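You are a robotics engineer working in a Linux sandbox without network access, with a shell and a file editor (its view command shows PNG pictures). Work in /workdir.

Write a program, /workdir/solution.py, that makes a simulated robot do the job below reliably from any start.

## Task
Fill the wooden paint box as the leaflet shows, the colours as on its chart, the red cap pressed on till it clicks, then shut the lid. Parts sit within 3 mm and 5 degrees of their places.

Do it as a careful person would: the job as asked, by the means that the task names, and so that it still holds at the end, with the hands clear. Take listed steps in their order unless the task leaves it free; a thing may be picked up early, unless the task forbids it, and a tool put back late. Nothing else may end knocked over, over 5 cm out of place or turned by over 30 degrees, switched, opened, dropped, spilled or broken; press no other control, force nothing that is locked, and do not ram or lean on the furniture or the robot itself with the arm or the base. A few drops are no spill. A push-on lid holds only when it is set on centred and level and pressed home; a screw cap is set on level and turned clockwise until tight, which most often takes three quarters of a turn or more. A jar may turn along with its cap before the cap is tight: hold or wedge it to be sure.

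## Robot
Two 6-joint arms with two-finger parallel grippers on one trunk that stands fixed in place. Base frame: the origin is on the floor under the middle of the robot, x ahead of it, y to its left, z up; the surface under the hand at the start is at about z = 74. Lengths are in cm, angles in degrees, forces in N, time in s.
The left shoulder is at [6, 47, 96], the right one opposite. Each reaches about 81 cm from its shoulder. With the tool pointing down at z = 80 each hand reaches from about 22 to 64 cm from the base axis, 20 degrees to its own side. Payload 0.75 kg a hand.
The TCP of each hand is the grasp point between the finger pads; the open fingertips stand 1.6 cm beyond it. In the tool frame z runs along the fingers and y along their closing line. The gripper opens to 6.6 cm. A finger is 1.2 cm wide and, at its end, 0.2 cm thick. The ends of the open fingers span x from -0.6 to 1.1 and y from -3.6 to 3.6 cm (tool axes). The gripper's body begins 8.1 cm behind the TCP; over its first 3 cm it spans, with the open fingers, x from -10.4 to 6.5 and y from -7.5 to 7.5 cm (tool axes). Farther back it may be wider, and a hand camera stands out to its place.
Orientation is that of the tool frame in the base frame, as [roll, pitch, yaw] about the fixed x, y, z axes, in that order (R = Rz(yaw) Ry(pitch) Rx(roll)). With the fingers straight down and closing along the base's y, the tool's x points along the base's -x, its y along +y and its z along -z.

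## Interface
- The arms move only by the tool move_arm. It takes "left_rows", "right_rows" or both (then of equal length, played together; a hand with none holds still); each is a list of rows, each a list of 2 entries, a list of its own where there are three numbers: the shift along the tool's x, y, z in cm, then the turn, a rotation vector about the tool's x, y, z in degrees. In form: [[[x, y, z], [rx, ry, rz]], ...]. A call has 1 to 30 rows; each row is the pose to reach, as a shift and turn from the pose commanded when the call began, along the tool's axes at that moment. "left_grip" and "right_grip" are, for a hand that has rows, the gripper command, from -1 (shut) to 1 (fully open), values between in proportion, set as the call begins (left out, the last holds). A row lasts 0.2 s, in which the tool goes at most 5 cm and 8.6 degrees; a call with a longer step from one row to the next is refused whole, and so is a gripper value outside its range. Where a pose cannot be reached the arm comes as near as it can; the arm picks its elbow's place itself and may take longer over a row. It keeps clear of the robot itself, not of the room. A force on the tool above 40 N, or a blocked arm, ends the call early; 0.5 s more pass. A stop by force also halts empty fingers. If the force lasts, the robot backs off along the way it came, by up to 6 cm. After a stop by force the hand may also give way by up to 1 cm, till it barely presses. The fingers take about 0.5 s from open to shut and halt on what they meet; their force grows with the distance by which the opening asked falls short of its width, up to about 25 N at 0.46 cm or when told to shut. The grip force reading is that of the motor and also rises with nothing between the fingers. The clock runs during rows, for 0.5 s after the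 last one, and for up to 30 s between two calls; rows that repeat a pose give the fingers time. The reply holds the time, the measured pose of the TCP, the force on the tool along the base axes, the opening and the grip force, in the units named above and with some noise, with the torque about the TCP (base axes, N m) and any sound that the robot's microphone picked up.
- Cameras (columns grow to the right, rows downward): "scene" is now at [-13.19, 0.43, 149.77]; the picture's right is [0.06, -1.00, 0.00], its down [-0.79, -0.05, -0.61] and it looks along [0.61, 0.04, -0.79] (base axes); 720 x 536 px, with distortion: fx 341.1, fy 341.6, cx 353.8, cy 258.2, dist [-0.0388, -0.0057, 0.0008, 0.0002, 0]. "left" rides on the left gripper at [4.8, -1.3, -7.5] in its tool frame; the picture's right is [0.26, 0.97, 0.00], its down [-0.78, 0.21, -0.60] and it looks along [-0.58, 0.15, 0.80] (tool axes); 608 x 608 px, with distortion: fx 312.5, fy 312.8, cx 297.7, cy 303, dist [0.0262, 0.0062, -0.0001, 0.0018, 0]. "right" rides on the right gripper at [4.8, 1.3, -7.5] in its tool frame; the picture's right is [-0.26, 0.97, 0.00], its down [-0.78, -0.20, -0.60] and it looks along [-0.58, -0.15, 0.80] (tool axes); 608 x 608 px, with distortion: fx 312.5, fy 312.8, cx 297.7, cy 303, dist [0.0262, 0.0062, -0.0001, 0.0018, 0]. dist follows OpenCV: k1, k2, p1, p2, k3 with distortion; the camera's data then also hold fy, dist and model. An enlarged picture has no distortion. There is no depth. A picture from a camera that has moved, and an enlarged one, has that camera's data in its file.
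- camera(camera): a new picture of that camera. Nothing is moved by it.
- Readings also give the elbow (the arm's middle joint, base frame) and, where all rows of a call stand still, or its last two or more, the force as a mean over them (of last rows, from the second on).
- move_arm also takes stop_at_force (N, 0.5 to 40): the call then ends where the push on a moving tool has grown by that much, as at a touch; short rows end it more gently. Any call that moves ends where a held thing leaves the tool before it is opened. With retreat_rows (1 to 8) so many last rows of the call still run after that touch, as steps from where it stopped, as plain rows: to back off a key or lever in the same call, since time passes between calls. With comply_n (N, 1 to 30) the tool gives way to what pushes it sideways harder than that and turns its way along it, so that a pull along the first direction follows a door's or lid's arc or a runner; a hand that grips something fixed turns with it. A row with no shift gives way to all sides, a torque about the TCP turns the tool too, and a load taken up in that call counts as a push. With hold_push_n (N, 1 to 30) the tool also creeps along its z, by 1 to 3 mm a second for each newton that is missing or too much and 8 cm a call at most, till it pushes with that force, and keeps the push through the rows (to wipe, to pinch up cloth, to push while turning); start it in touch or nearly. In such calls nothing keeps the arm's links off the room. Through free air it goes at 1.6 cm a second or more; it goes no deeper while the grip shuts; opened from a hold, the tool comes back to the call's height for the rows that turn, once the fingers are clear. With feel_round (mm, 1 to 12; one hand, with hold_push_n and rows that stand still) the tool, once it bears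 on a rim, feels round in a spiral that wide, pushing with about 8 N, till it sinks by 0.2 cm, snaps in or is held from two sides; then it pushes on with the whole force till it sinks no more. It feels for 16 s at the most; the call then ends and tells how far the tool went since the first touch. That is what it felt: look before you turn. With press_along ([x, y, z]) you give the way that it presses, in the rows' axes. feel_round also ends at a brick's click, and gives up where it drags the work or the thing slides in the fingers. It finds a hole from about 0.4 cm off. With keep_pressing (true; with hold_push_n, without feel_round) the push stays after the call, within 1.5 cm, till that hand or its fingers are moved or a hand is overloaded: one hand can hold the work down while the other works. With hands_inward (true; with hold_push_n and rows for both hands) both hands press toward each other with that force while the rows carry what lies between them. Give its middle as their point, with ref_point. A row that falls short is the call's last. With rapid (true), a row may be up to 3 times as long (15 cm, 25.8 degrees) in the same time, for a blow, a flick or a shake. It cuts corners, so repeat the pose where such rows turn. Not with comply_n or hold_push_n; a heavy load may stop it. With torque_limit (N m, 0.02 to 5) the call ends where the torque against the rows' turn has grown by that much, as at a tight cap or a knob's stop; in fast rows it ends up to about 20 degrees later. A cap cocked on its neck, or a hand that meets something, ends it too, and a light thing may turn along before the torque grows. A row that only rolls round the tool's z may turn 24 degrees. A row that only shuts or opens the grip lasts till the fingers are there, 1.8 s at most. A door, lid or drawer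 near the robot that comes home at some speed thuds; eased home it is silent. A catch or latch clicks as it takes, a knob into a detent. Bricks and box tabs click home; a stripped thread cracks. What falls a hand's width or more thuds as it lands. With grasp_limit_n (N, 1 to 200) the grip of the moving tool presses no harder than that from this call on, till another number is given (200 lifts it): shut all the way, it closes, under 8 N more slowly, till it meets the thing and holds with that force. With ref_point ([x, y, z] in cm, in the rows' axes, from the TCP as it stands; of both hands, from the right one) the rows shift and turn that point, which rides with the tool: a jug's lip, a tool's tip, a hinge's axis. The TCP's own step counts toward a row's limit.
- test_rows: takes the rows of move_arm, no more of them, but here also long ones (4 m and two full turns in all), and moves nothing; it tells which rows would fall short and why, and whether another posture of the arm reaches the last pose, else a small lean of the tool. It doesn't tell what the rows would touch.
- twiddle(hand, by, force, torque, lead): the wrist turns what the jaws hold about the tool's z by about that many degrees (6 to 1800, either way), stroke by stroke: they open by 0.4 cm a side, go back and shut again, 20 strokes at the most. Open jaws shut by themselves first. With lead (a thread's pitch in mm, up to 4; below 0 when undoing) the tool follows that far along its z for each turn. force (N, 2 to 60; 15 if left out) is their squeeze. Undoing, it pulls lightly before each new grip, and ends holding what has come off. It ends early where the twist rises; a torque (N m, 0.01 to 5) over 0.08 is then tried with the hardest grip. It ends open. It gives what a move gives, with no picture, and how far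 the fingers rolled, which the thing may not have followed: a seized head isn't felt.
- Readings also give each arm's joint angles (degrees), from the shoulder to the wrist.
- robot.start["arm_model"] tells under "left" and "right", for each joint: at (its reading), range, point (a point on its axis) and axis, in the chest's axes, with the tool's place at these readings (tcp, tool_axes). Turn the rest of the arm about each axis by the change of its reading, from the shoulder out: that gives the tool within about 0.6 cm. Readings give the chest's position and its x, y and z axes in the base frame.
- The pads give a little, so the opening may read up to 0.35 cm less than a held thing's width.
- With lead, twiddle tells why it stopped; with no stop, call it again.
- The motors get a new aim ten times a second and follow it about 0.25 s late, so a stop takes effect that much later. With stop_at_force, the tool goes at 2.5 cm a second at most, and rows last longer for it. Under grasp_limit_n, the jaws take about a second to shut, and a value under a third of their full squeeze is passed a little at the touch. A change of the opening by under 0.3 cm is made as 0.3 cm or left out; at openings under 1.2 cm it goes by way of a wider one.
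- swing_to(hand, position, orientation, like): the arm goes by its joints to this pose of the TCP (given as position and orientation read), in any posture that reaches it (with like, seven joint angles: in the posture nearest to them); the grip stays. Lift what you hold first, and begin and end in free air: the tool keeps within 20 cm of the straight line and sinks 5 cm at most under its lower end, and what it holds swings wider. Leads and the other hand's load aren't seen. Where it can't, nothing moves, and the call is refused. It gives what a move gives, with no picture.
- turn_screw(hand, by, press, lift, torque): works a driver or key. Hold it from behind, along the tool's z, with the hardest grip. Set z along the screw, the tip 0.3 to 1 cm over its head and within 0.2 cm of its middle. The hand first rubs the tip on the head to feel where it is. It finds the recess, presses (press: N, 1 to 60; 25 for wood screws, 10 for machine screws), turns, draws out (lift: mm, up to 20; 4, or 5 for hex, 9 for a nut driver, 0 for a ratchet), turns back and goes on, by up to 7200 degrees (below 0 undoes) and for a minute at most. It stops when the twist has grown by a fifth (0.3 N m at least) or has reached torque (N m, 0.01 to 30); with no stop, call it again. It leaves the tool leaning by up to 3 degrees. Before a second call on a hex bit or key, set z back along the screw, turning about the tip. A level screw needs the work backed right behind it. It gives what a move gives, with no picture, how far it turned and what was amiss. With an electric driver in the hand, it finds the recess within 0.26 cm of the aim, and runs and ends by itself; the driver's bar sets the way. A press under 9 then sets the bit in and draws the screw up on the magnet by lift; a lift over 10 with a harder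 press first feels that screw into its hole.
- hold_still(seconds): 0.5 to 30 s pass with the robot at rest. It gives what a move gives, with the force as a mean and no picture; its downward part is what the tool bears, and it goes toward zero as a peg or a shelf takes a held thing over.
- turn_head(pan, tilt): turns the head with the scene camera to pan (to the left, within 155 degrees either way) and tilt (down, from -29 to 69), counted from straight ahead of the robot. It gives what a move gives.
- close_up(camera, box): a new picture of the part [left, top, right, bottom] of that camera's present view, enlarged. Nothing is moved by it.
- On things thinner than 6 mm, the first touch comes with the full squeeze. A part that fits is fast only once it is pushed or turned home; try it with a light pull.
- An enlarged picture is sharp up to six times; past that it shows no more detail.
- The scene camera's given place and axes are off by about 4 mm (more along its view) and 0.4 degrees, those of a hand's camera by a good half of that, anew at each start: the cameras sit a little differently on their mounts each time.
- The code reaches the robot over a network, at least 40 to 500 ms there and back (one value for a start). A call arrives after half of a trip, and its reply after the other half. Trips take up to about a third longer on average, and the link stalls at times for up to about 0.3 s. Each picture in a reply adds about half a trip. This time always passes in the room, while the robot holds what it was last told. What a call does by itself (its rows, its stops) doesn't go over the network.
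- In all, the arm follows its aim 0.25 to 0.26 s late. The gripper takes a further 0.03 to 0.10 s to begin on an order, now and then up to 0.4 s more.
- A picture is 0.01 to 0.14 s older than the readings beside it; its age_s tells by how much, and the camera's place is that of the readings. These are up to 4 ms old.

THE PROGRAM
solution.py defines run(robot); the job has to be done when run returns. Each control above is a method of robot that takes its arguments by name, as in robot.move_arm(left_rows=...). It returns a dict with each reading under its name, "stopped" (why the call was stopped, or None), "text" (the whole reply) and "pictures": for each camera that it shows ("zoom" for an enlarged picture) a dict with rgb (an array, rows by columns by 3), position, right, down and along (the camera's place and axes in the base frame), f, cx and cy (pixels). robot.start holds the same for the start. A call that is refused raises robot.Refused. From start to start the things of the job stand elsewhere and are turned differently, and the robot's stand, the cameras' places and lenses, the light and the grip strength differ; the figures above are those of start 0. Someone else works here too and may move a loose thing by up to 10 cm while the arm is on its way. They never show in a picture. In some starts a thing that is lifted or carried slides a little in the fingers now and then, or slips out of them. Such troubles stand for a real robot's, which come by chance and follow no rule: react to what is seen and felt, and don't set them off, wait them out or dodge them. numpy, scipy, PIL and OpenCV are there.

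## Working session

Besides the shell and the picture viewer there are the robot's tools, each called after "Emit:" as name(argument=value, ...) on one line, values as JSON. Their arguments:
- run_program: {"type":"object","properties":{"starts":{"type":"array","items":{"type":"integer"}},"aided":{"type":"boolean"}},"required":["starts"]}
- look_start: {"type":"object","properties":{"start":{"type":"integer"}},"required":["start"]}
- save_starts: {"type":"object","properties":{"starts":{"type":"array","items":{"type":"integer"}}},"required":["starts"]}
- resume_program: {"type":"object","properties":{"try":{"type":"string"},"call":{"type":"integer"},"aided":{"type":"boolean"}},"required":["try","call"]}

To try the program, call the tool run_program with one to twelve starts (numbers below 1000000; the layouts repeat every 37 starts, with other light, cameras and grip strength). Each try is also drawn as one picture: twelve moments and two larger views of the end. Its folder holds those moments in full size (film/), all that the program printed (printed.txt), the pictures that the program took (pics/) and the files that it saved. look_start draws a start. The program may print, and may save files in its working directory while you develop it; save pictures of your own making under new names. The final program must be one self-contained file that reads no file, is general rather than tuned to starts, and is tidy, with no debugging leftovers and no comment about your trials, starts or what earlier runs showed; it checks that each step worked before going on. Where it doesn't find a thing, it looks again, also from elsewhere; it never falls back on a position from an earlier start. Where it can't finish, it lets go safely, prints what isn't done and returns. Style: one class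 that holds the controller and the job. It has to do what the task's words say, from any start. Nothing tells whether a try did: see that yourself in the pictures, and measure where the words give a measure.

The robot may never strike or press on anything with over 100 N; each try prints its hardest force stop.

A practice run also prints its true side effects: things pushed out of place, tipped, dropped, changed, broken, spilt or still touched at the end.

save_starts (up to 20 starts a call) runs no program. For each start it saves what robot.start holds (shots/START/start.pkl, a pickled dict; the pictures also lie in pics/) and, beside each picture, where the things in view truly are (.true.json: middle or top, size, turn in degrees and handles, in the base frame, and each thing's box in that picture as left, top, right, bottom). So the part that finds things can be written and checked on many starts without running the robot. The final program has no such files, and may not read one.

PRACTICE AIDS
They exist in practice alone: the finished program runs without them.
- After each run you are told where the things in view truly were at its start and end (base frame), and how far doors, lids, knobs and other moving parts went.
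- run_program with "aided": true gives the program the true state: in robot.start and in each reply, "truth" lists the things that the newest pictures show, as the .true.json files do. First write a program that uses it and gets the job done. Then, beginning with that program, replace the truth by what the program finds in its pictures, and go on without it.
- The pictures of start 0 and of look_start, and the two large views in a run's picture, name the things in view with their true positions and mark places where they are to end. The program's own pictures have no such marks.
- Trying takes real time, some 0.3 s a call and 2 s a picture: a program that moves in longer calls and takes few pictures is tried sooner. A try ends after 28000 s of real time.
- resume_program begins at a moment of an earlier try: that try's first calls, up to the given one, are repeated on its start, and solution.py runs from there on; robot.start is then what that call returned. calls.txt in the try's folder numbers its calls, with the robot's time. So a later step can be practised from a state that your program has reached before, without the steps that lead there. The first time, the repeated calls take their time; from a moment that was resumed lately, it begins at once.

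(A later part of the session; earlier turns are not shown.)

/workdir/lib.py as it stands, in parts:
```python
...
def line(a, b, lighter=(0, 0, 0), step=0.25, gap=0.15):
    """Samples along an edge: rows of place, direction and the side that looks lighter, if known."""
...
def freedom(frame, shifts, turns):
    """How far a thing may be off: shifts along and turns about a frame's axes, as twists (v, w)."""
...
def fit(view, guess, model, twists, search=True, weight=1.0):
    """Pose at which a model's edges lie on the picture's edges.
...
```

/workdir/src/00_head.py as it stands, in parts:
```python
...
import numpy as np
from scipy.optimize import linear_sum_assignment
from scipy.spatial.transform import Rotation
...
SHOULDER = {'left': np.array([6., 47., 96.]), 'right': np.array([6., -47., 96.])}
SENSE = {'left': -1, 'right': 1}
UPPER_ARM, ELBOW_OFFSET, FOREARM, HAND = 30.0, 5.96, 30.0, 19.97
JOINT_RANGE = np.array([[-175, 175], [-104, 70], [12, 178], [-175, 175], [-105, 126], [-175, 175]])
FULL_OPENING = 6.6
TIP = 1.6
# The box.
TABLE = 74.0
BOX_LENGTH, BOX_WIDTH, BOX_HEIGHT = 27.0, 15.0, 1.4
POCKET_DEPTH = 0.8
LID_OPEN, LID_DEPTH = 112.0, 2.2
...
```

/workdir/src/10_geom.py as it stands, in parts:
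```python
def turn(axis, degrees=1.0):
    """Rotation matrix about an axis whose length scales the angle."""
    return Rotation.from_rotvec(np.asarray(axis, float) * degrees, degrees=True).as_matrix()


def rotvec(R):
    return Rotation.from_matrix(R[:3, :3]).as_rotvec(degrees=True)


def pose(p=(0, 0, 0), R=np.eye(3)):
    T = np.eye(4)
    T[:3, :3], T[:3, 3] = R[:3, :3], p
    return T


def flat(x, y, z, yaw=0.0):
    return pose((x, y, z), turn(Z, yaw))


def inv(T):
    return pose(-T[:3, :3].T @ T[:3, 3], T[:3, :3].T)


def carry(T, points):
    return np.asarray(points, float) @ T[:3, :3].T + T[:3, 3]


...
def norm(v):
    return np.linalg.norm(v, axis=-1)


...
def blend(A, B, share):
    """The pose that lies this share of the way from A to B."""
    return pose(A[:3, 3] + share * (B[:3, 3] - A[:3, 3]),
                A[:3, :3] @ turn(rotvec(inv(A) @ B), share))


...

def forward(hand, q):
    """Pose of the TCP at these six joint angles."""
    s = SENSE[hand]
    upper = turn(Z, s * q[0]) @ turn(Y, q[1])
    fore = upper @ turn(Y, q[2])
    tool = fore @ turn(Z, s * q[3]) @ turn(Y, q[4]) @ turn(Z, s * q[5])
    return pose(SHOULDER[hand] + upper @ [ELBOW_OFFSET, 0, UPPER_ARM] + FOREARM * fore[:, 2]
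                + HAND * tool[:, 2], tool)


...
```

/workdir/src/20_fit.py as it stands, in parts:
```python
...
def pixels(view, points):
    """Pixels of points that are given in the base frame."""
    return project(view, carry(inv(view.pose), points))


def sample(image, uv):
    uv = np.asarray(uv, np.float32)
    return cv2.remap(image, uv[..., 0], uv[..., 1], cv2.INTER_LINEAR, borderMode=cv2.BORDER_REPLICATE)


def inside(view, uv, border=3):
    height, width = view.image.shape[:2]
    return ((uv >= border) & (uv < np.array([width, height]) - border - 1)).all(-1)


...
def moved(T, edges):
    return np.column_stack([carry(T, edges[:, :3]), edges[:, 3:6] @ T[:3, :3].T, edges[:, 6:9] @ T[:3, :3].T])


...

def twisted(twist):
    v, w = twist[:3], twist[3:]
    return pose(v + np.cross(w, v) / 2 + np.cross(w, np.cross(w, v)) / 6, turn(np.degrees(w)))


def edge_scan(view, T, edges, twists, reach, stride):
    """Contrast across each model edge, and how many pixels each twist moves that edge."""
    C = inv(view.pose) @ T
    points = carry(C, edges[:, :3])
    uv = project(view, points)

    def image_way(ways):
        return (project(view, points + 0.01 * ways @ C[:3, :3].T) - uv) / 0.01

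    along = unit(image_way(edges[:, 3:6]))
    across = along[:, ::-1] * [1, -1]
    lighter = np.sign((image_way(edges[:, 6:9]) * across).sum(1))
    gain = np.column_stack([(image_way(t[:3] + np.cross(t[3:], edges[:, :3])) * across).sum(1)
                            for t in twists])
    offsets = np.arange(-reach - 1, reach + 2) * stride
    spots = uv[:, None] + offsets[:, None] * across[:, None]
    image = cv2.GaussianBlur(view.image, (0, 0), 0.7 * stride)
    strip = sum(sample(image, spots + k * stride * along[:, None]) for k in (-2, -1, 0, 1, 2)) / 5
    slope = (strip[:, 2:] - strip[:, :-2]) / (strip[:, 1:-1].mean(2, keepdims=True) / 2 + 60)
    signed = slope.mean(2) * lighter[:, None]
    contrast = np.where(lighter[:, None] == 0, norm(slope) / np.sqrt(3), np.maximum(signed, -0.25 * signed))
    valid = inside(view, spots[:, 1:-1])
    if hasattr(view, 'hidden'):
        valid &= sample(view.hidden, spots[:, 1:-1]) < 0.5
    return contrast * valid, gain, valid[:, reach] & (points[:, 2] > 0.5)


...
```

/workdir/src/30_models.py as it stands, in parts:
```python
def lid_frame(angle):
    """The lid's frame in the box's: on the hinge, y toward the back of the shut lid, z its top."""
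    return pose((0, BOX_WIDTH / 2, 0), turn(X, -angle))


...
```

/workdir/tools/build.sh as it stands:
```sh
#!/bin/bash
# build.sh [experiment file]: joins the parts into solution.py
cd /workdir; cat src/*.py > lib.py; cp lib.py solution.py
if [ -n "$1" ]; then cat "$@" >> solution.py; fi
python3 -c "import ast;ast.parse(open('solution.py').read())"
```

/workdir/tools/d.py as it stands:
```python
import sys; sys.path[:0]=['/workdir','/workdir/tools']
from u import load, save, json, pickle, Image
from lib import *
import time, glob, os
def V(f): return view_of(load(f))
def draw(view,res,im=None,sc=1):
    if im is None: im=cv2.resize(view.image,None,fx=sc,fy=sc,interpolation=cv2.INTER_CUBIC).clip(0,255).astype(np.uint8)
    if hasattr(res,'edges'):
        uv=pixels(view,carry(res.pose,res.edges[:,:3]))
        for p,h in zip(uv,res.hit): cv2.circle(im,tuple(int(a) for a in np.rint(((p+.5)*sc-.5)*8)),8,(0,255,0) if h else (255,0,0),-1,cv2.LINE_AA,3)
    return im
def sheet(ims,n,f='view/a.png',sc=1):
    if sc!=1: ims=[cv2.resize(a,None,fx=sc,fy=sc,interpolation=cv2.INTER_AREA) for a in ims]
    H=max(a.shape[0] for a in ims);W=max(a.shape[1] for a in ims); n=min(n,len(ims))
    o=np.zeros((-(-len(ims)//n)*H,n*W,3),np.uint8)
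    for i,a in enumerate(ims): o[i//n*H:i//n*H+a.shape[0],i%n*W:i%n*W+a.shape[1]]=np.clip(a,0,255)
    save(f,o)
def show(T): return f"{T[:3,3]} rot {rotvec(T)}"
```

View /workdir/view/a.png

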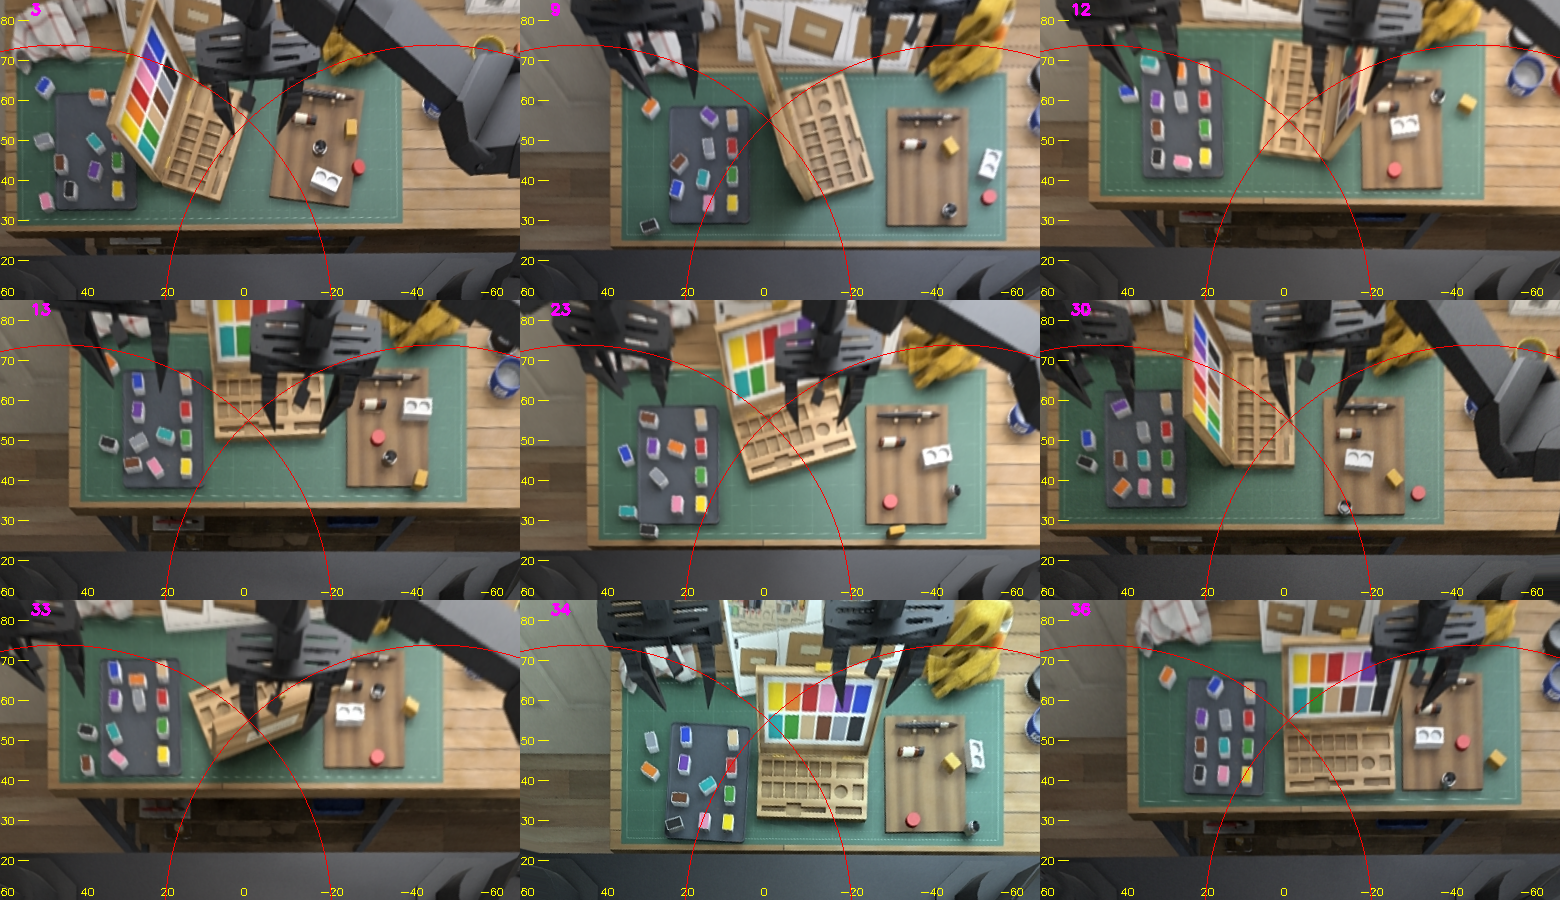

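```bash
cd /workdir && python3 - <<'EOF'
import re
s=open('src/10_geom.py').read()
s=s.replace('''    """Rotation matrix about an axis whose length scales the angle."""
    return Rotation.from_rotvec(np.asarray(axis, float) * degrees, degrees=True).as_matrix()
''','''    """Rotation matrix about an axis whose length scales the angle."""
    return cv2.Rodrigues(np.radians(np.asarray(axis, float) * degrees))[0]
''')
s=s[:s.index('def forward(')]
s+='''def raised(T, height):
    return flat(0, 0, height) @ T


def about(point, R):
    """The turn R about a point."""
    return pose(point - R @ np.asarray(point, float), R)


def between(A, B, step=3.0, degrees=6.0):
    """Evenly spaced poses that lead from A to B."""
    count = int(max(norm(B[:3, 3] - A[:3, 3]) / step, norm(rotvec(inv(A) @ B)) / degrees)) + 1
    return [blend(A, B, (i + 1) / count) for i in range(count)]


def twisted(twist):
    """The pose that a small twist (shift, turn in radians) leads to."""
    v, w = twist[:3], twist[3:]
    return pose(v + np.cross(w, v) / 2 + np.cross(w, np.cross(w, v)) / 6, turn(np.degrees(w)))


def forward(hand, q):
    """Pose of the TCP at these six joint angles."""
    s = SENSE[hand]
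    upper = turn(Z, s * q[0]) @ turn(Y, q[1])
    fore = upper @ turn(Y, q[2])
    tool = fore @ turn(Z, s * q[3]) @ turn(Y, q[4]) @ turn(Z, s * q[5])
    return pose(SHOULDER[hand] + upper @ [ELBOW_OFFSET, 0, UPPER_ARM] + FOREARM * fore[:, 2]
                + HAND * tool[:, 2], tool)


def backward(hand, T):
    """Joint angles for a pose of the TCP; beyond its reach the arm is stretched out."""
    s = SENSE[hand]
    wrist = T[:3, 3] - HAND * T[:3, 2] - SHOULDER[hand]
    upper, reach = np.hypot(UPPER_ARM, ELBOW_OFFSET), np.sqrt(wrist @ wrist)
    offset = np.degrees(np.arctan2(ELBOW_OFFSET, UPPER_ARM))
    bend, rise, slope = np.degrees(np.arccos(np.clip(
        [(reach ** 2 - upper ** 2 - FOREARM ** 2) / (2 * upper * FOREARM),
         (reach ** 2 + upper ** 2 - FOREARM ** 2) / (2 * upper * reach), wrist[2] / reach], -1, 1)))
    azimuth = np.degrees(np.arctan2(wrist[1], wrist[0]))
    q2, q3 = slope - rise - offset, bend + offset
    M = (turn(Z, azimuth) @ turn(Y, q2 + q3)).T @ T[:3, :3]
    q4, q5, q6 = np.degrees(np.arctan2([M[1, 2], np.hypot(M[0, 2], M[1, 2]), M[2, 1]],
                                       [M[0, 2], M[2, 2], -M[2, 0]]))
    return np.array([s * azimuth, q2, q3, s * q4, q5, s * q6])


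def slack(q):
    """By how many degrees the joint angles lie inside their working ranges."""
    return min((q - JOINT_RANGE[:, 0]).min(), (JOINT_RANGE[:, 1] - q).min())


def droop(q):
    """By how much the soft joints settle below their aim, and how wide their friction's band is."""
    load = 0.61 * np.sin(np.radians(q[1] + 11)) + 0.4 * np.sin(np.radians(q[1] + q[2]))
    return (np.array([0, 1.45 * load, 0.55, 0, 0, 0]),
            np.array([0.2, 0.15 + 0.6 * abs(load), 0.3, 0.15, 0.12, 0.15]))


def true_pose(hand, errors, q):
    """Where the tool truly is at these readings, given the errors of the joints, base and hand."""
    return base_error(errors) @ forward(hand, q + errors[:6]) @ pose(errors[12:15], turn(errors[15:]))


def true_angles(hand, errors, T):
    """The joint readings at which the tool truly has this pose."""
    return backward(hand, inv(base_error(errors)) @ T @ inv(pose(errors[12:15], turn(errors[15:])))) - errors[:6]


def base_error(errors):
    return pose(errors[6:9]) @ about(BENCH_MIDDLE, turn(errors[9:12]))


def gap(points, blocks):
    """The least distance of the points from blocks (pose, size) that stand on their poses."""
    least = np.inf
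    for T, size in blocks:
        half = np.asarray(size) / 2
        out = np.abs((points - T[:3, 3]) @ T[:3, :3] - half * Z) - half
        least = min(least, (norm(np.maximum(out, 0)) + np.minimum(out.max(1), 0)).min())
    return least


'''
open('src/10_geom.py','w').write(s)

s=open('src/20_fit.py').read()
a=s.index('def twisted('); b=s.index('def edge_scan')
s=s[:a]+s[b:]
s+='''def plan_view(view, area, z, scale):
    """A picture redrawn from above on a level plane: its points, its colours and what shows."""
    xs, ys = np.arange(area[0], area[1], 1 / scale), np.arange(area[2], area[3], 1 / scale)
    points = np.stack(np.broadcast_arrays(xs[:, None], ys, float(z)), -1)
    uv = pixels(view, points)
    density = view.focal[0] / norm(points.mean((0, 1)) - view.pose[:3, 3]) / scale
    shown = inside(view, uv)
    if hasattr(view, 'hidden'):
        shown &= sample(view.hidden, uv) < 0.5
    return points, sample(cv2.GaussianBlur(view.image, (0, 0), 0.3 + 0.35 * density), uv), shown


def edge_maps(image, shown):
    """For 16 directions, how well each spot fits an edge that is lighter that way, then any edge."""
    level = np.log(image + 30)
    dx, dy = (cv2.Sobel(level, cv2.CV_32F, i, 1 - i) / 4 for i in (0, 1))
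    signed, plain = [], []
    for a in np.arange(16) * np.pi / 8:
        across, along = dx * np.cos(a) + dy * np.sin(a), dy * np.cos(a) - dx * np.sin(a)
        scale = norm(across) + norm(along) + 0.25
        signed.append((np.maximum(across.sum(2) / np.sqrt(3), 0) - norm(along) / 2) / scale)
        plain.append((norm(across) - norm(along)) / scale)
    return [cv2.GaussianBlur((m * shown).astype(np.float32), (0, 0), 0.7) for m in signed + plain]


def search(view, model, area, z, yaws, scale, count=3, likely=None):
    """Poses on a level plane at which a model's edges best match the picture, the best first.

    likely(colours) may tell for each spot how much it looks like the thing's middle.
    """
    eye = view.pose[:3, 3]
    middle = np.array([(area[0] + area[1]) / 2, (area[2] + area[3]) / 2, z])
    templates = []
    for yaw in yaws:
        T = flat(*middle, yaw)
        edges = moved(T, model(carry(inv(T), eye)))

        def shadow(points):
            return (eye + (points - eye) * ((z - eye[2]) / (points[:, 2:] - eye[2])) - middle)[:, :2]

        spots = shadow(edges[:, :3])
        across = (shadow(edges[:, :3] + 0.01 * edges[:, 3:6]) - spots)[:, ::-1] * [1, -1]
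        lighter = np.sign(((shadow(edges[:, :3] + 0.01 * edges[:, 6:]) - spots) * across).sum(1))
        way = np.rint(np.arctan2(across[:, 1], across[:, 0]) * 8 / np.pi) + 8 * (lighter < 0)
        templates.append(np.column_stack([np.rint(spots * scale), way % 16 + 16 * (lighter == 0)]).astype(int))
    border = max(np.abs(t[:, :2]).max(initial=0) for t in templates) + 1
    points, image, shown = plan_view(view, np.add(area, np.array([-1, 1, -1, 1]) * border / scale), z, scale)
    maps = edge_maps(image, shown)
    core = np.s_[border:-border, border:-border]
    rows, columns = shown[core].shape
    scores = np.zeros((len(yaws), rows, columns), np.float32)
    for score, template in zip(scores, templates):
        for i, j, k in template + [border, border, 0]:
            score += maps[k][i:i + rows, j:j + columns]
        score /= max(len(template), 20)
    best = scores.max(0)
    if likely:
        best *= cv2.GaussianBlur((likely(image) * shown).astype(np.float32), (0, 0), 0.5 * scale)[core]
    found = []
    for _ in range(count):
        i, j = np.unravel_index(best.argmax(), best.shape)
        found.append(Record(pose=flat(*points[core][i, j], yaws[scores[:, i, j].argmax()]), score=best[i, j]))
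        cv2.circle(best, (int(j), int(i)), int(2 * scale), -1, -1)
    return found


'''
open('src/20_fit.py','w').write(s)

s=open('src/00_head.py').read()
s=s.replace("from scipy.optimize import linear_sum_assignment","from scipy.optimize import least_squares, linear_sum_assignment")
s=s.replace("JOINT_RANGE = np.array([[-175, 175], [-104, 70], [12, 178], [-175, 175], [-105, 126], [-175, 175]])",
"JOINT_RANGE = np.array([[-120, 120], [-100, 76], [22, 172], [-120, 120], [12, 122], [-170, 170]])")
s=s.replace("TABLE = 74.0\n","TABLE = 74.0\nBENCH_MIDDLE = np.array([45., 0., TABLE])\n")
open('src/00_head.py','w').write(s)
EOF
python3 - <<'EOF'
import pickle
st=pickle.load(open('/workdir/shots/0/start.pkl','rb'))
for j in st['arm_model']['left']['joints'] if 'joints' in st['arm_model']['left'] else [st['arm_model']['left']]: print(j)
print([k for k in st])
EOF
```

```text
{'at': [38.82, 0.29, 0.01, 86.12, -0.09, 94.78, 38.67], 'range': [[-175.0, 175.0], [-104.0, 70.0], [0.0, 0.0], [2.0, 178.0], [-175.0, 175.0], [-105.0, 126.0], [-175.0, 175.0]], 'point': [[6.0, 47.0, -4.8], [6.0, 47.0, 0.0], [6.0, 47.0, 0.0], [10.76, 43.17, 29.97], [26.31, 30.66, 31.22], [34.08, 24.4, 31.85], [33.92, 24.55, 21.38]], 'axis': [[0.0, 0.0, -1.0], [0.6269, 0.7791, 0.0], [0.0, 0.0, 0.0], [0.6269, 0.7791, 0.0], [-0.7776, 0.6257, -0.0626], [0.6268, 0.7792, 0.0015], [0.0153, -0.0142, 0.9998]], 'slides': [False, False, False, False, False, False, False], 'tcp': [33.79, 24.69, 11.88], 'tool_axes': [[-0.9999, 0.0016, 0.0145], [0.0018, 0.9999, 0.0142], [-0.0145, 0.0142, -0.9998]]}
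['stopped', 'text', 'clock', 'left_position', 'left_orientation', 'left_contact_force', 'left_torque', 'left_width', 'left_finger_force', 'left_joint angles', 'left_elbow', 'right_position', 'right_orientation', 'right_contact_force', 'right_torque', 'right_width', 'right_finger_force', 'right_joint angles', 'right_elbow', 'chest position', 'chest axes', 'head pan, tilt', 'pictures', 'arm_model']
```

```bash
cd /workdir && sed -i 's/\[-100, 76\], \[22, 172\]/[-100, 69], [22, 172]/' src/00_head.py && python3 - <<'EOF'
import pickle,numpy as np
A=[];B=[]
for s in range(37):
    st=pickle.load(open(f'/workdir/shots/{s}/start.pkl','rb'))
    A.append(np.r_[st['chest position'],np.ravel(st['chest axes'])[:2],st['arm_model']['left']['point'][1],st['arm_model']['right']['point'][1],st['head pan, tilt'],st['pictures']['scene']['position'],st['pictures']['scene']['f'],st['pictures']['left']['f'],st['left_position'],st['right_position']])
A=np.array(A); np.set_printoptions(precision=2,suppress=True,linewidth=200)
print(A.min(0));print(A.max(0))
EOF
cat >> src/30_models.py <<'EOF'
def box_blocks(box, angle=LID_OPEN):
    """The box's lower half and its lid as blocks."""
    return [(box @ pose((0, 0, -BOX_HEIGHT)), (BOX_LENGTH, BOX_WIDTH, BOX_HEIGHT)),
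            (box @ lid_frame(angle) @ pose((0, -BOX_WIDTH / 2, 0)), (BOX_LENGTH, BOX_WIDTH + 0.6, LID_DEPTH))]


def finger_section(back, opening, side):
    """Corners of a finger's cross-section this far behind its tip, in the tool frame."""
    inner, outer = opening / 2 + 0.09 * back, opening / 2 + 0.14 + 0.44 * back
    low, high = -0.47 - 0.35 * back, 0.54 + 0.2 * back
    return np.array([[x, side * y, TIP - back] for x, y in ((low, inner), (high, inner), (high, outer), (low, outer))])


def finger_edges(eye):
    """The outline of the open fingers' ends as the hand's camera sees it."""
    edges = []
    for side in (-1, 1):
        tip, root = finger_section(0, FULL_OPENING, side), finger_section(3.2, FULL_OPENING, side)
        edges += [line(tip[2], root[2], step=0.1), line(tip[0], root[0], step=0.1), line(tip[0], tip[1], step=0.05)]
    return np.vstack(edges)


def gripper_points(opening):
    """Points on the fingers and points on the gripper's body, in the tool frame."""
    sections = [finger_section(back, opening, side) for side in (-1, 1) for back in (0, 0.4, 0.8, 1.3, 2, 3, 4.5, 6.5)]
    fingers = np.vstack(sections + [(s + np.roll(s, 1, 0)) / 2 for s in sections])

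    def grid(xs, ys, zs):
        return np.stack(np.meshgrid(xs, ys, zs), -1).reshape(-1, 3)

    return fingers, np.vstack([grid([-3.3, 0, 3.3], np.linspace(-7.5, 7.5, 7), [-8.1, -11]),
                               grid([-10.4, -8, -5.5], [-2.5, 0, 2.5], [-10, -13, -15.5]),
                               grid([4, 6.5], [-2.6, 0, 2.6], [-7, -9.5]),
                               grid([-3.5, 3.5], [-3.5, 0, 3.5], [-13.5, -16, -18.5, -21, -23.5])])


def finger_mask(view, tool, opening):
    """Where the fingers hide the picture."""
    mask = np.zeros(view.image.shape[:2], np.float32)
    for side in (-1, 1):
        wedge = np.vstack([finger_section(back, opening, side) for back in (0, 7.5)])
        knuckle = np.array([[x, side * (opening / 2 + y), z] for x in (-1, 2.2) for y in (1.2, 4) for z in (-3.3, -6)])
        for points in (wedge, knuckle):
            hull = cv2.convexHull(pixels(view, carry(tool, points)).astype(np.float32))
            cv2.fillConvexPoly(mask, np.rint(hull).astype(np.int32), 1.0)
    return cv2.dilate(mask, np.ones((2 * int(1 + view.focal[0] / 300) + 1,) * 2, np.uint8))


EOF
tools/build.sh; cat > /tmp/t1.py <<'EOF'
import sys; sys.path.insert(0,'/workdir/tools')
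from d import *
ims=[]
for s,h in((24,'left'),(3,'right')):
    log=[l for l in pickle.load(open(f'runs/015_start{s}/log8.pkl','rb')) if l[0]==h]
    fs=sorted(glob.glob(f'runs/015_start{s}/pics/*_{h}.png'))[1:]
    for i in (0,2,3,4):
        v=V(fs[i]); v.pose=log[i][3]
        if i==0:
            r=fit(v,np.eye(4),finger_edges,freedom(v.pose,[.17,.17,.25],.25)); P=r.pose; print(show(inv(P)),r.met,r.spread)
        m=finger_mask(v,P,log[i][2]); im=(v.image*1.3).clip(0,255).astype(np.uint8)
        im[cv2.Canny((m*255).astype(np.uint8),50,100)>0]=(255,0,0); ims.append(im)
sheet(ims,4,sc=.66)
for s in (2,19,24):
  for h in('left','right'):
    B,rows=pickle.load(open(f'runs/014_start{s}/log7.pkl','rb')); rows=[r for r in rows if r[0]==h]
    fs=sorted(glob.glob(f'runs/014_start{s}/pics/*_{h}.png'))[1:]; o=[]
    for r,f in list(zip(rows,fs))[:8]:
        v=V(f); v.pose=inv(r[1])@v.pose
        q=fit(v,np.eye(4),finger_edges,freedom(v.pose,[.17,.17,.25],.25)); o.append(np.r_[carry(q.pose,[0,0,1.6]),rotvec(q.pose),q.met])
    o=np.array(o); print(s,h,np.median(o,0),o.std(0))
EOF
python3 /tmp/t1.py
```

```text
[ -0.02  -0.03  95.98   1.     0.     6.    47.     0.     6.   -47.     0.   -18.9   39.2  -14.16  -2.41 148.67 329.5  312.5   30.88  12.33  96.47  27.53 -22.12  94.99]
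[  0.02   0.02  96.02   1.     0.     6.    47.     0.     6.   -47.     0.     9.6   61.5  -12.08   1.34 151.67 414.1  312.5   45.21  76.05 108.02  40.49  -0.63 107.2 ]
[ 0.02 -0.14  0.04] rot [ 0.17 -0.06 -0.19] 1.0 0.016077591180960252
[ 0.08 -0.13 -0.21] rot [ 0.11 -0.13 -0.02] 0.9550561797752809 0.018927735598623586
2 left [ 0.4   0.09  1.87 -0.07  0.14 -0.03  0.97] [0.05 0.02 0.03 0.02 0.05 0.04 0.01]
2 right [ 0.1  -0.12  1.75  0.08  0.01 -0.08  0.99] [0.04 0.05 0.02 0.02 0.03 0.02 0.02]
19 left [ 0.39  0.14  1.7  -0.07 -0.02  0.11  0.98] [0.01 0.02 0.02 0.03 0.04 0.04 0.03]
19 right [ 0.3   0.21  1.91 -0.18  0.21  0.1   0.99] [0.04 0.04 0.02 0.03 0.03 0.03 0.01]
24 left [ 0.03  0.12  1.52 -0.1   0.05  0.18  0.99] [0.01 0.02 0.02 0.04 0.03 0.02 0.02]
24 right [ 0.34  0.01  1.7  -0.02  0.16  0.02  0.99] [0.05 0.03 0.03 0.05 0.03 0.03 0.01]
```

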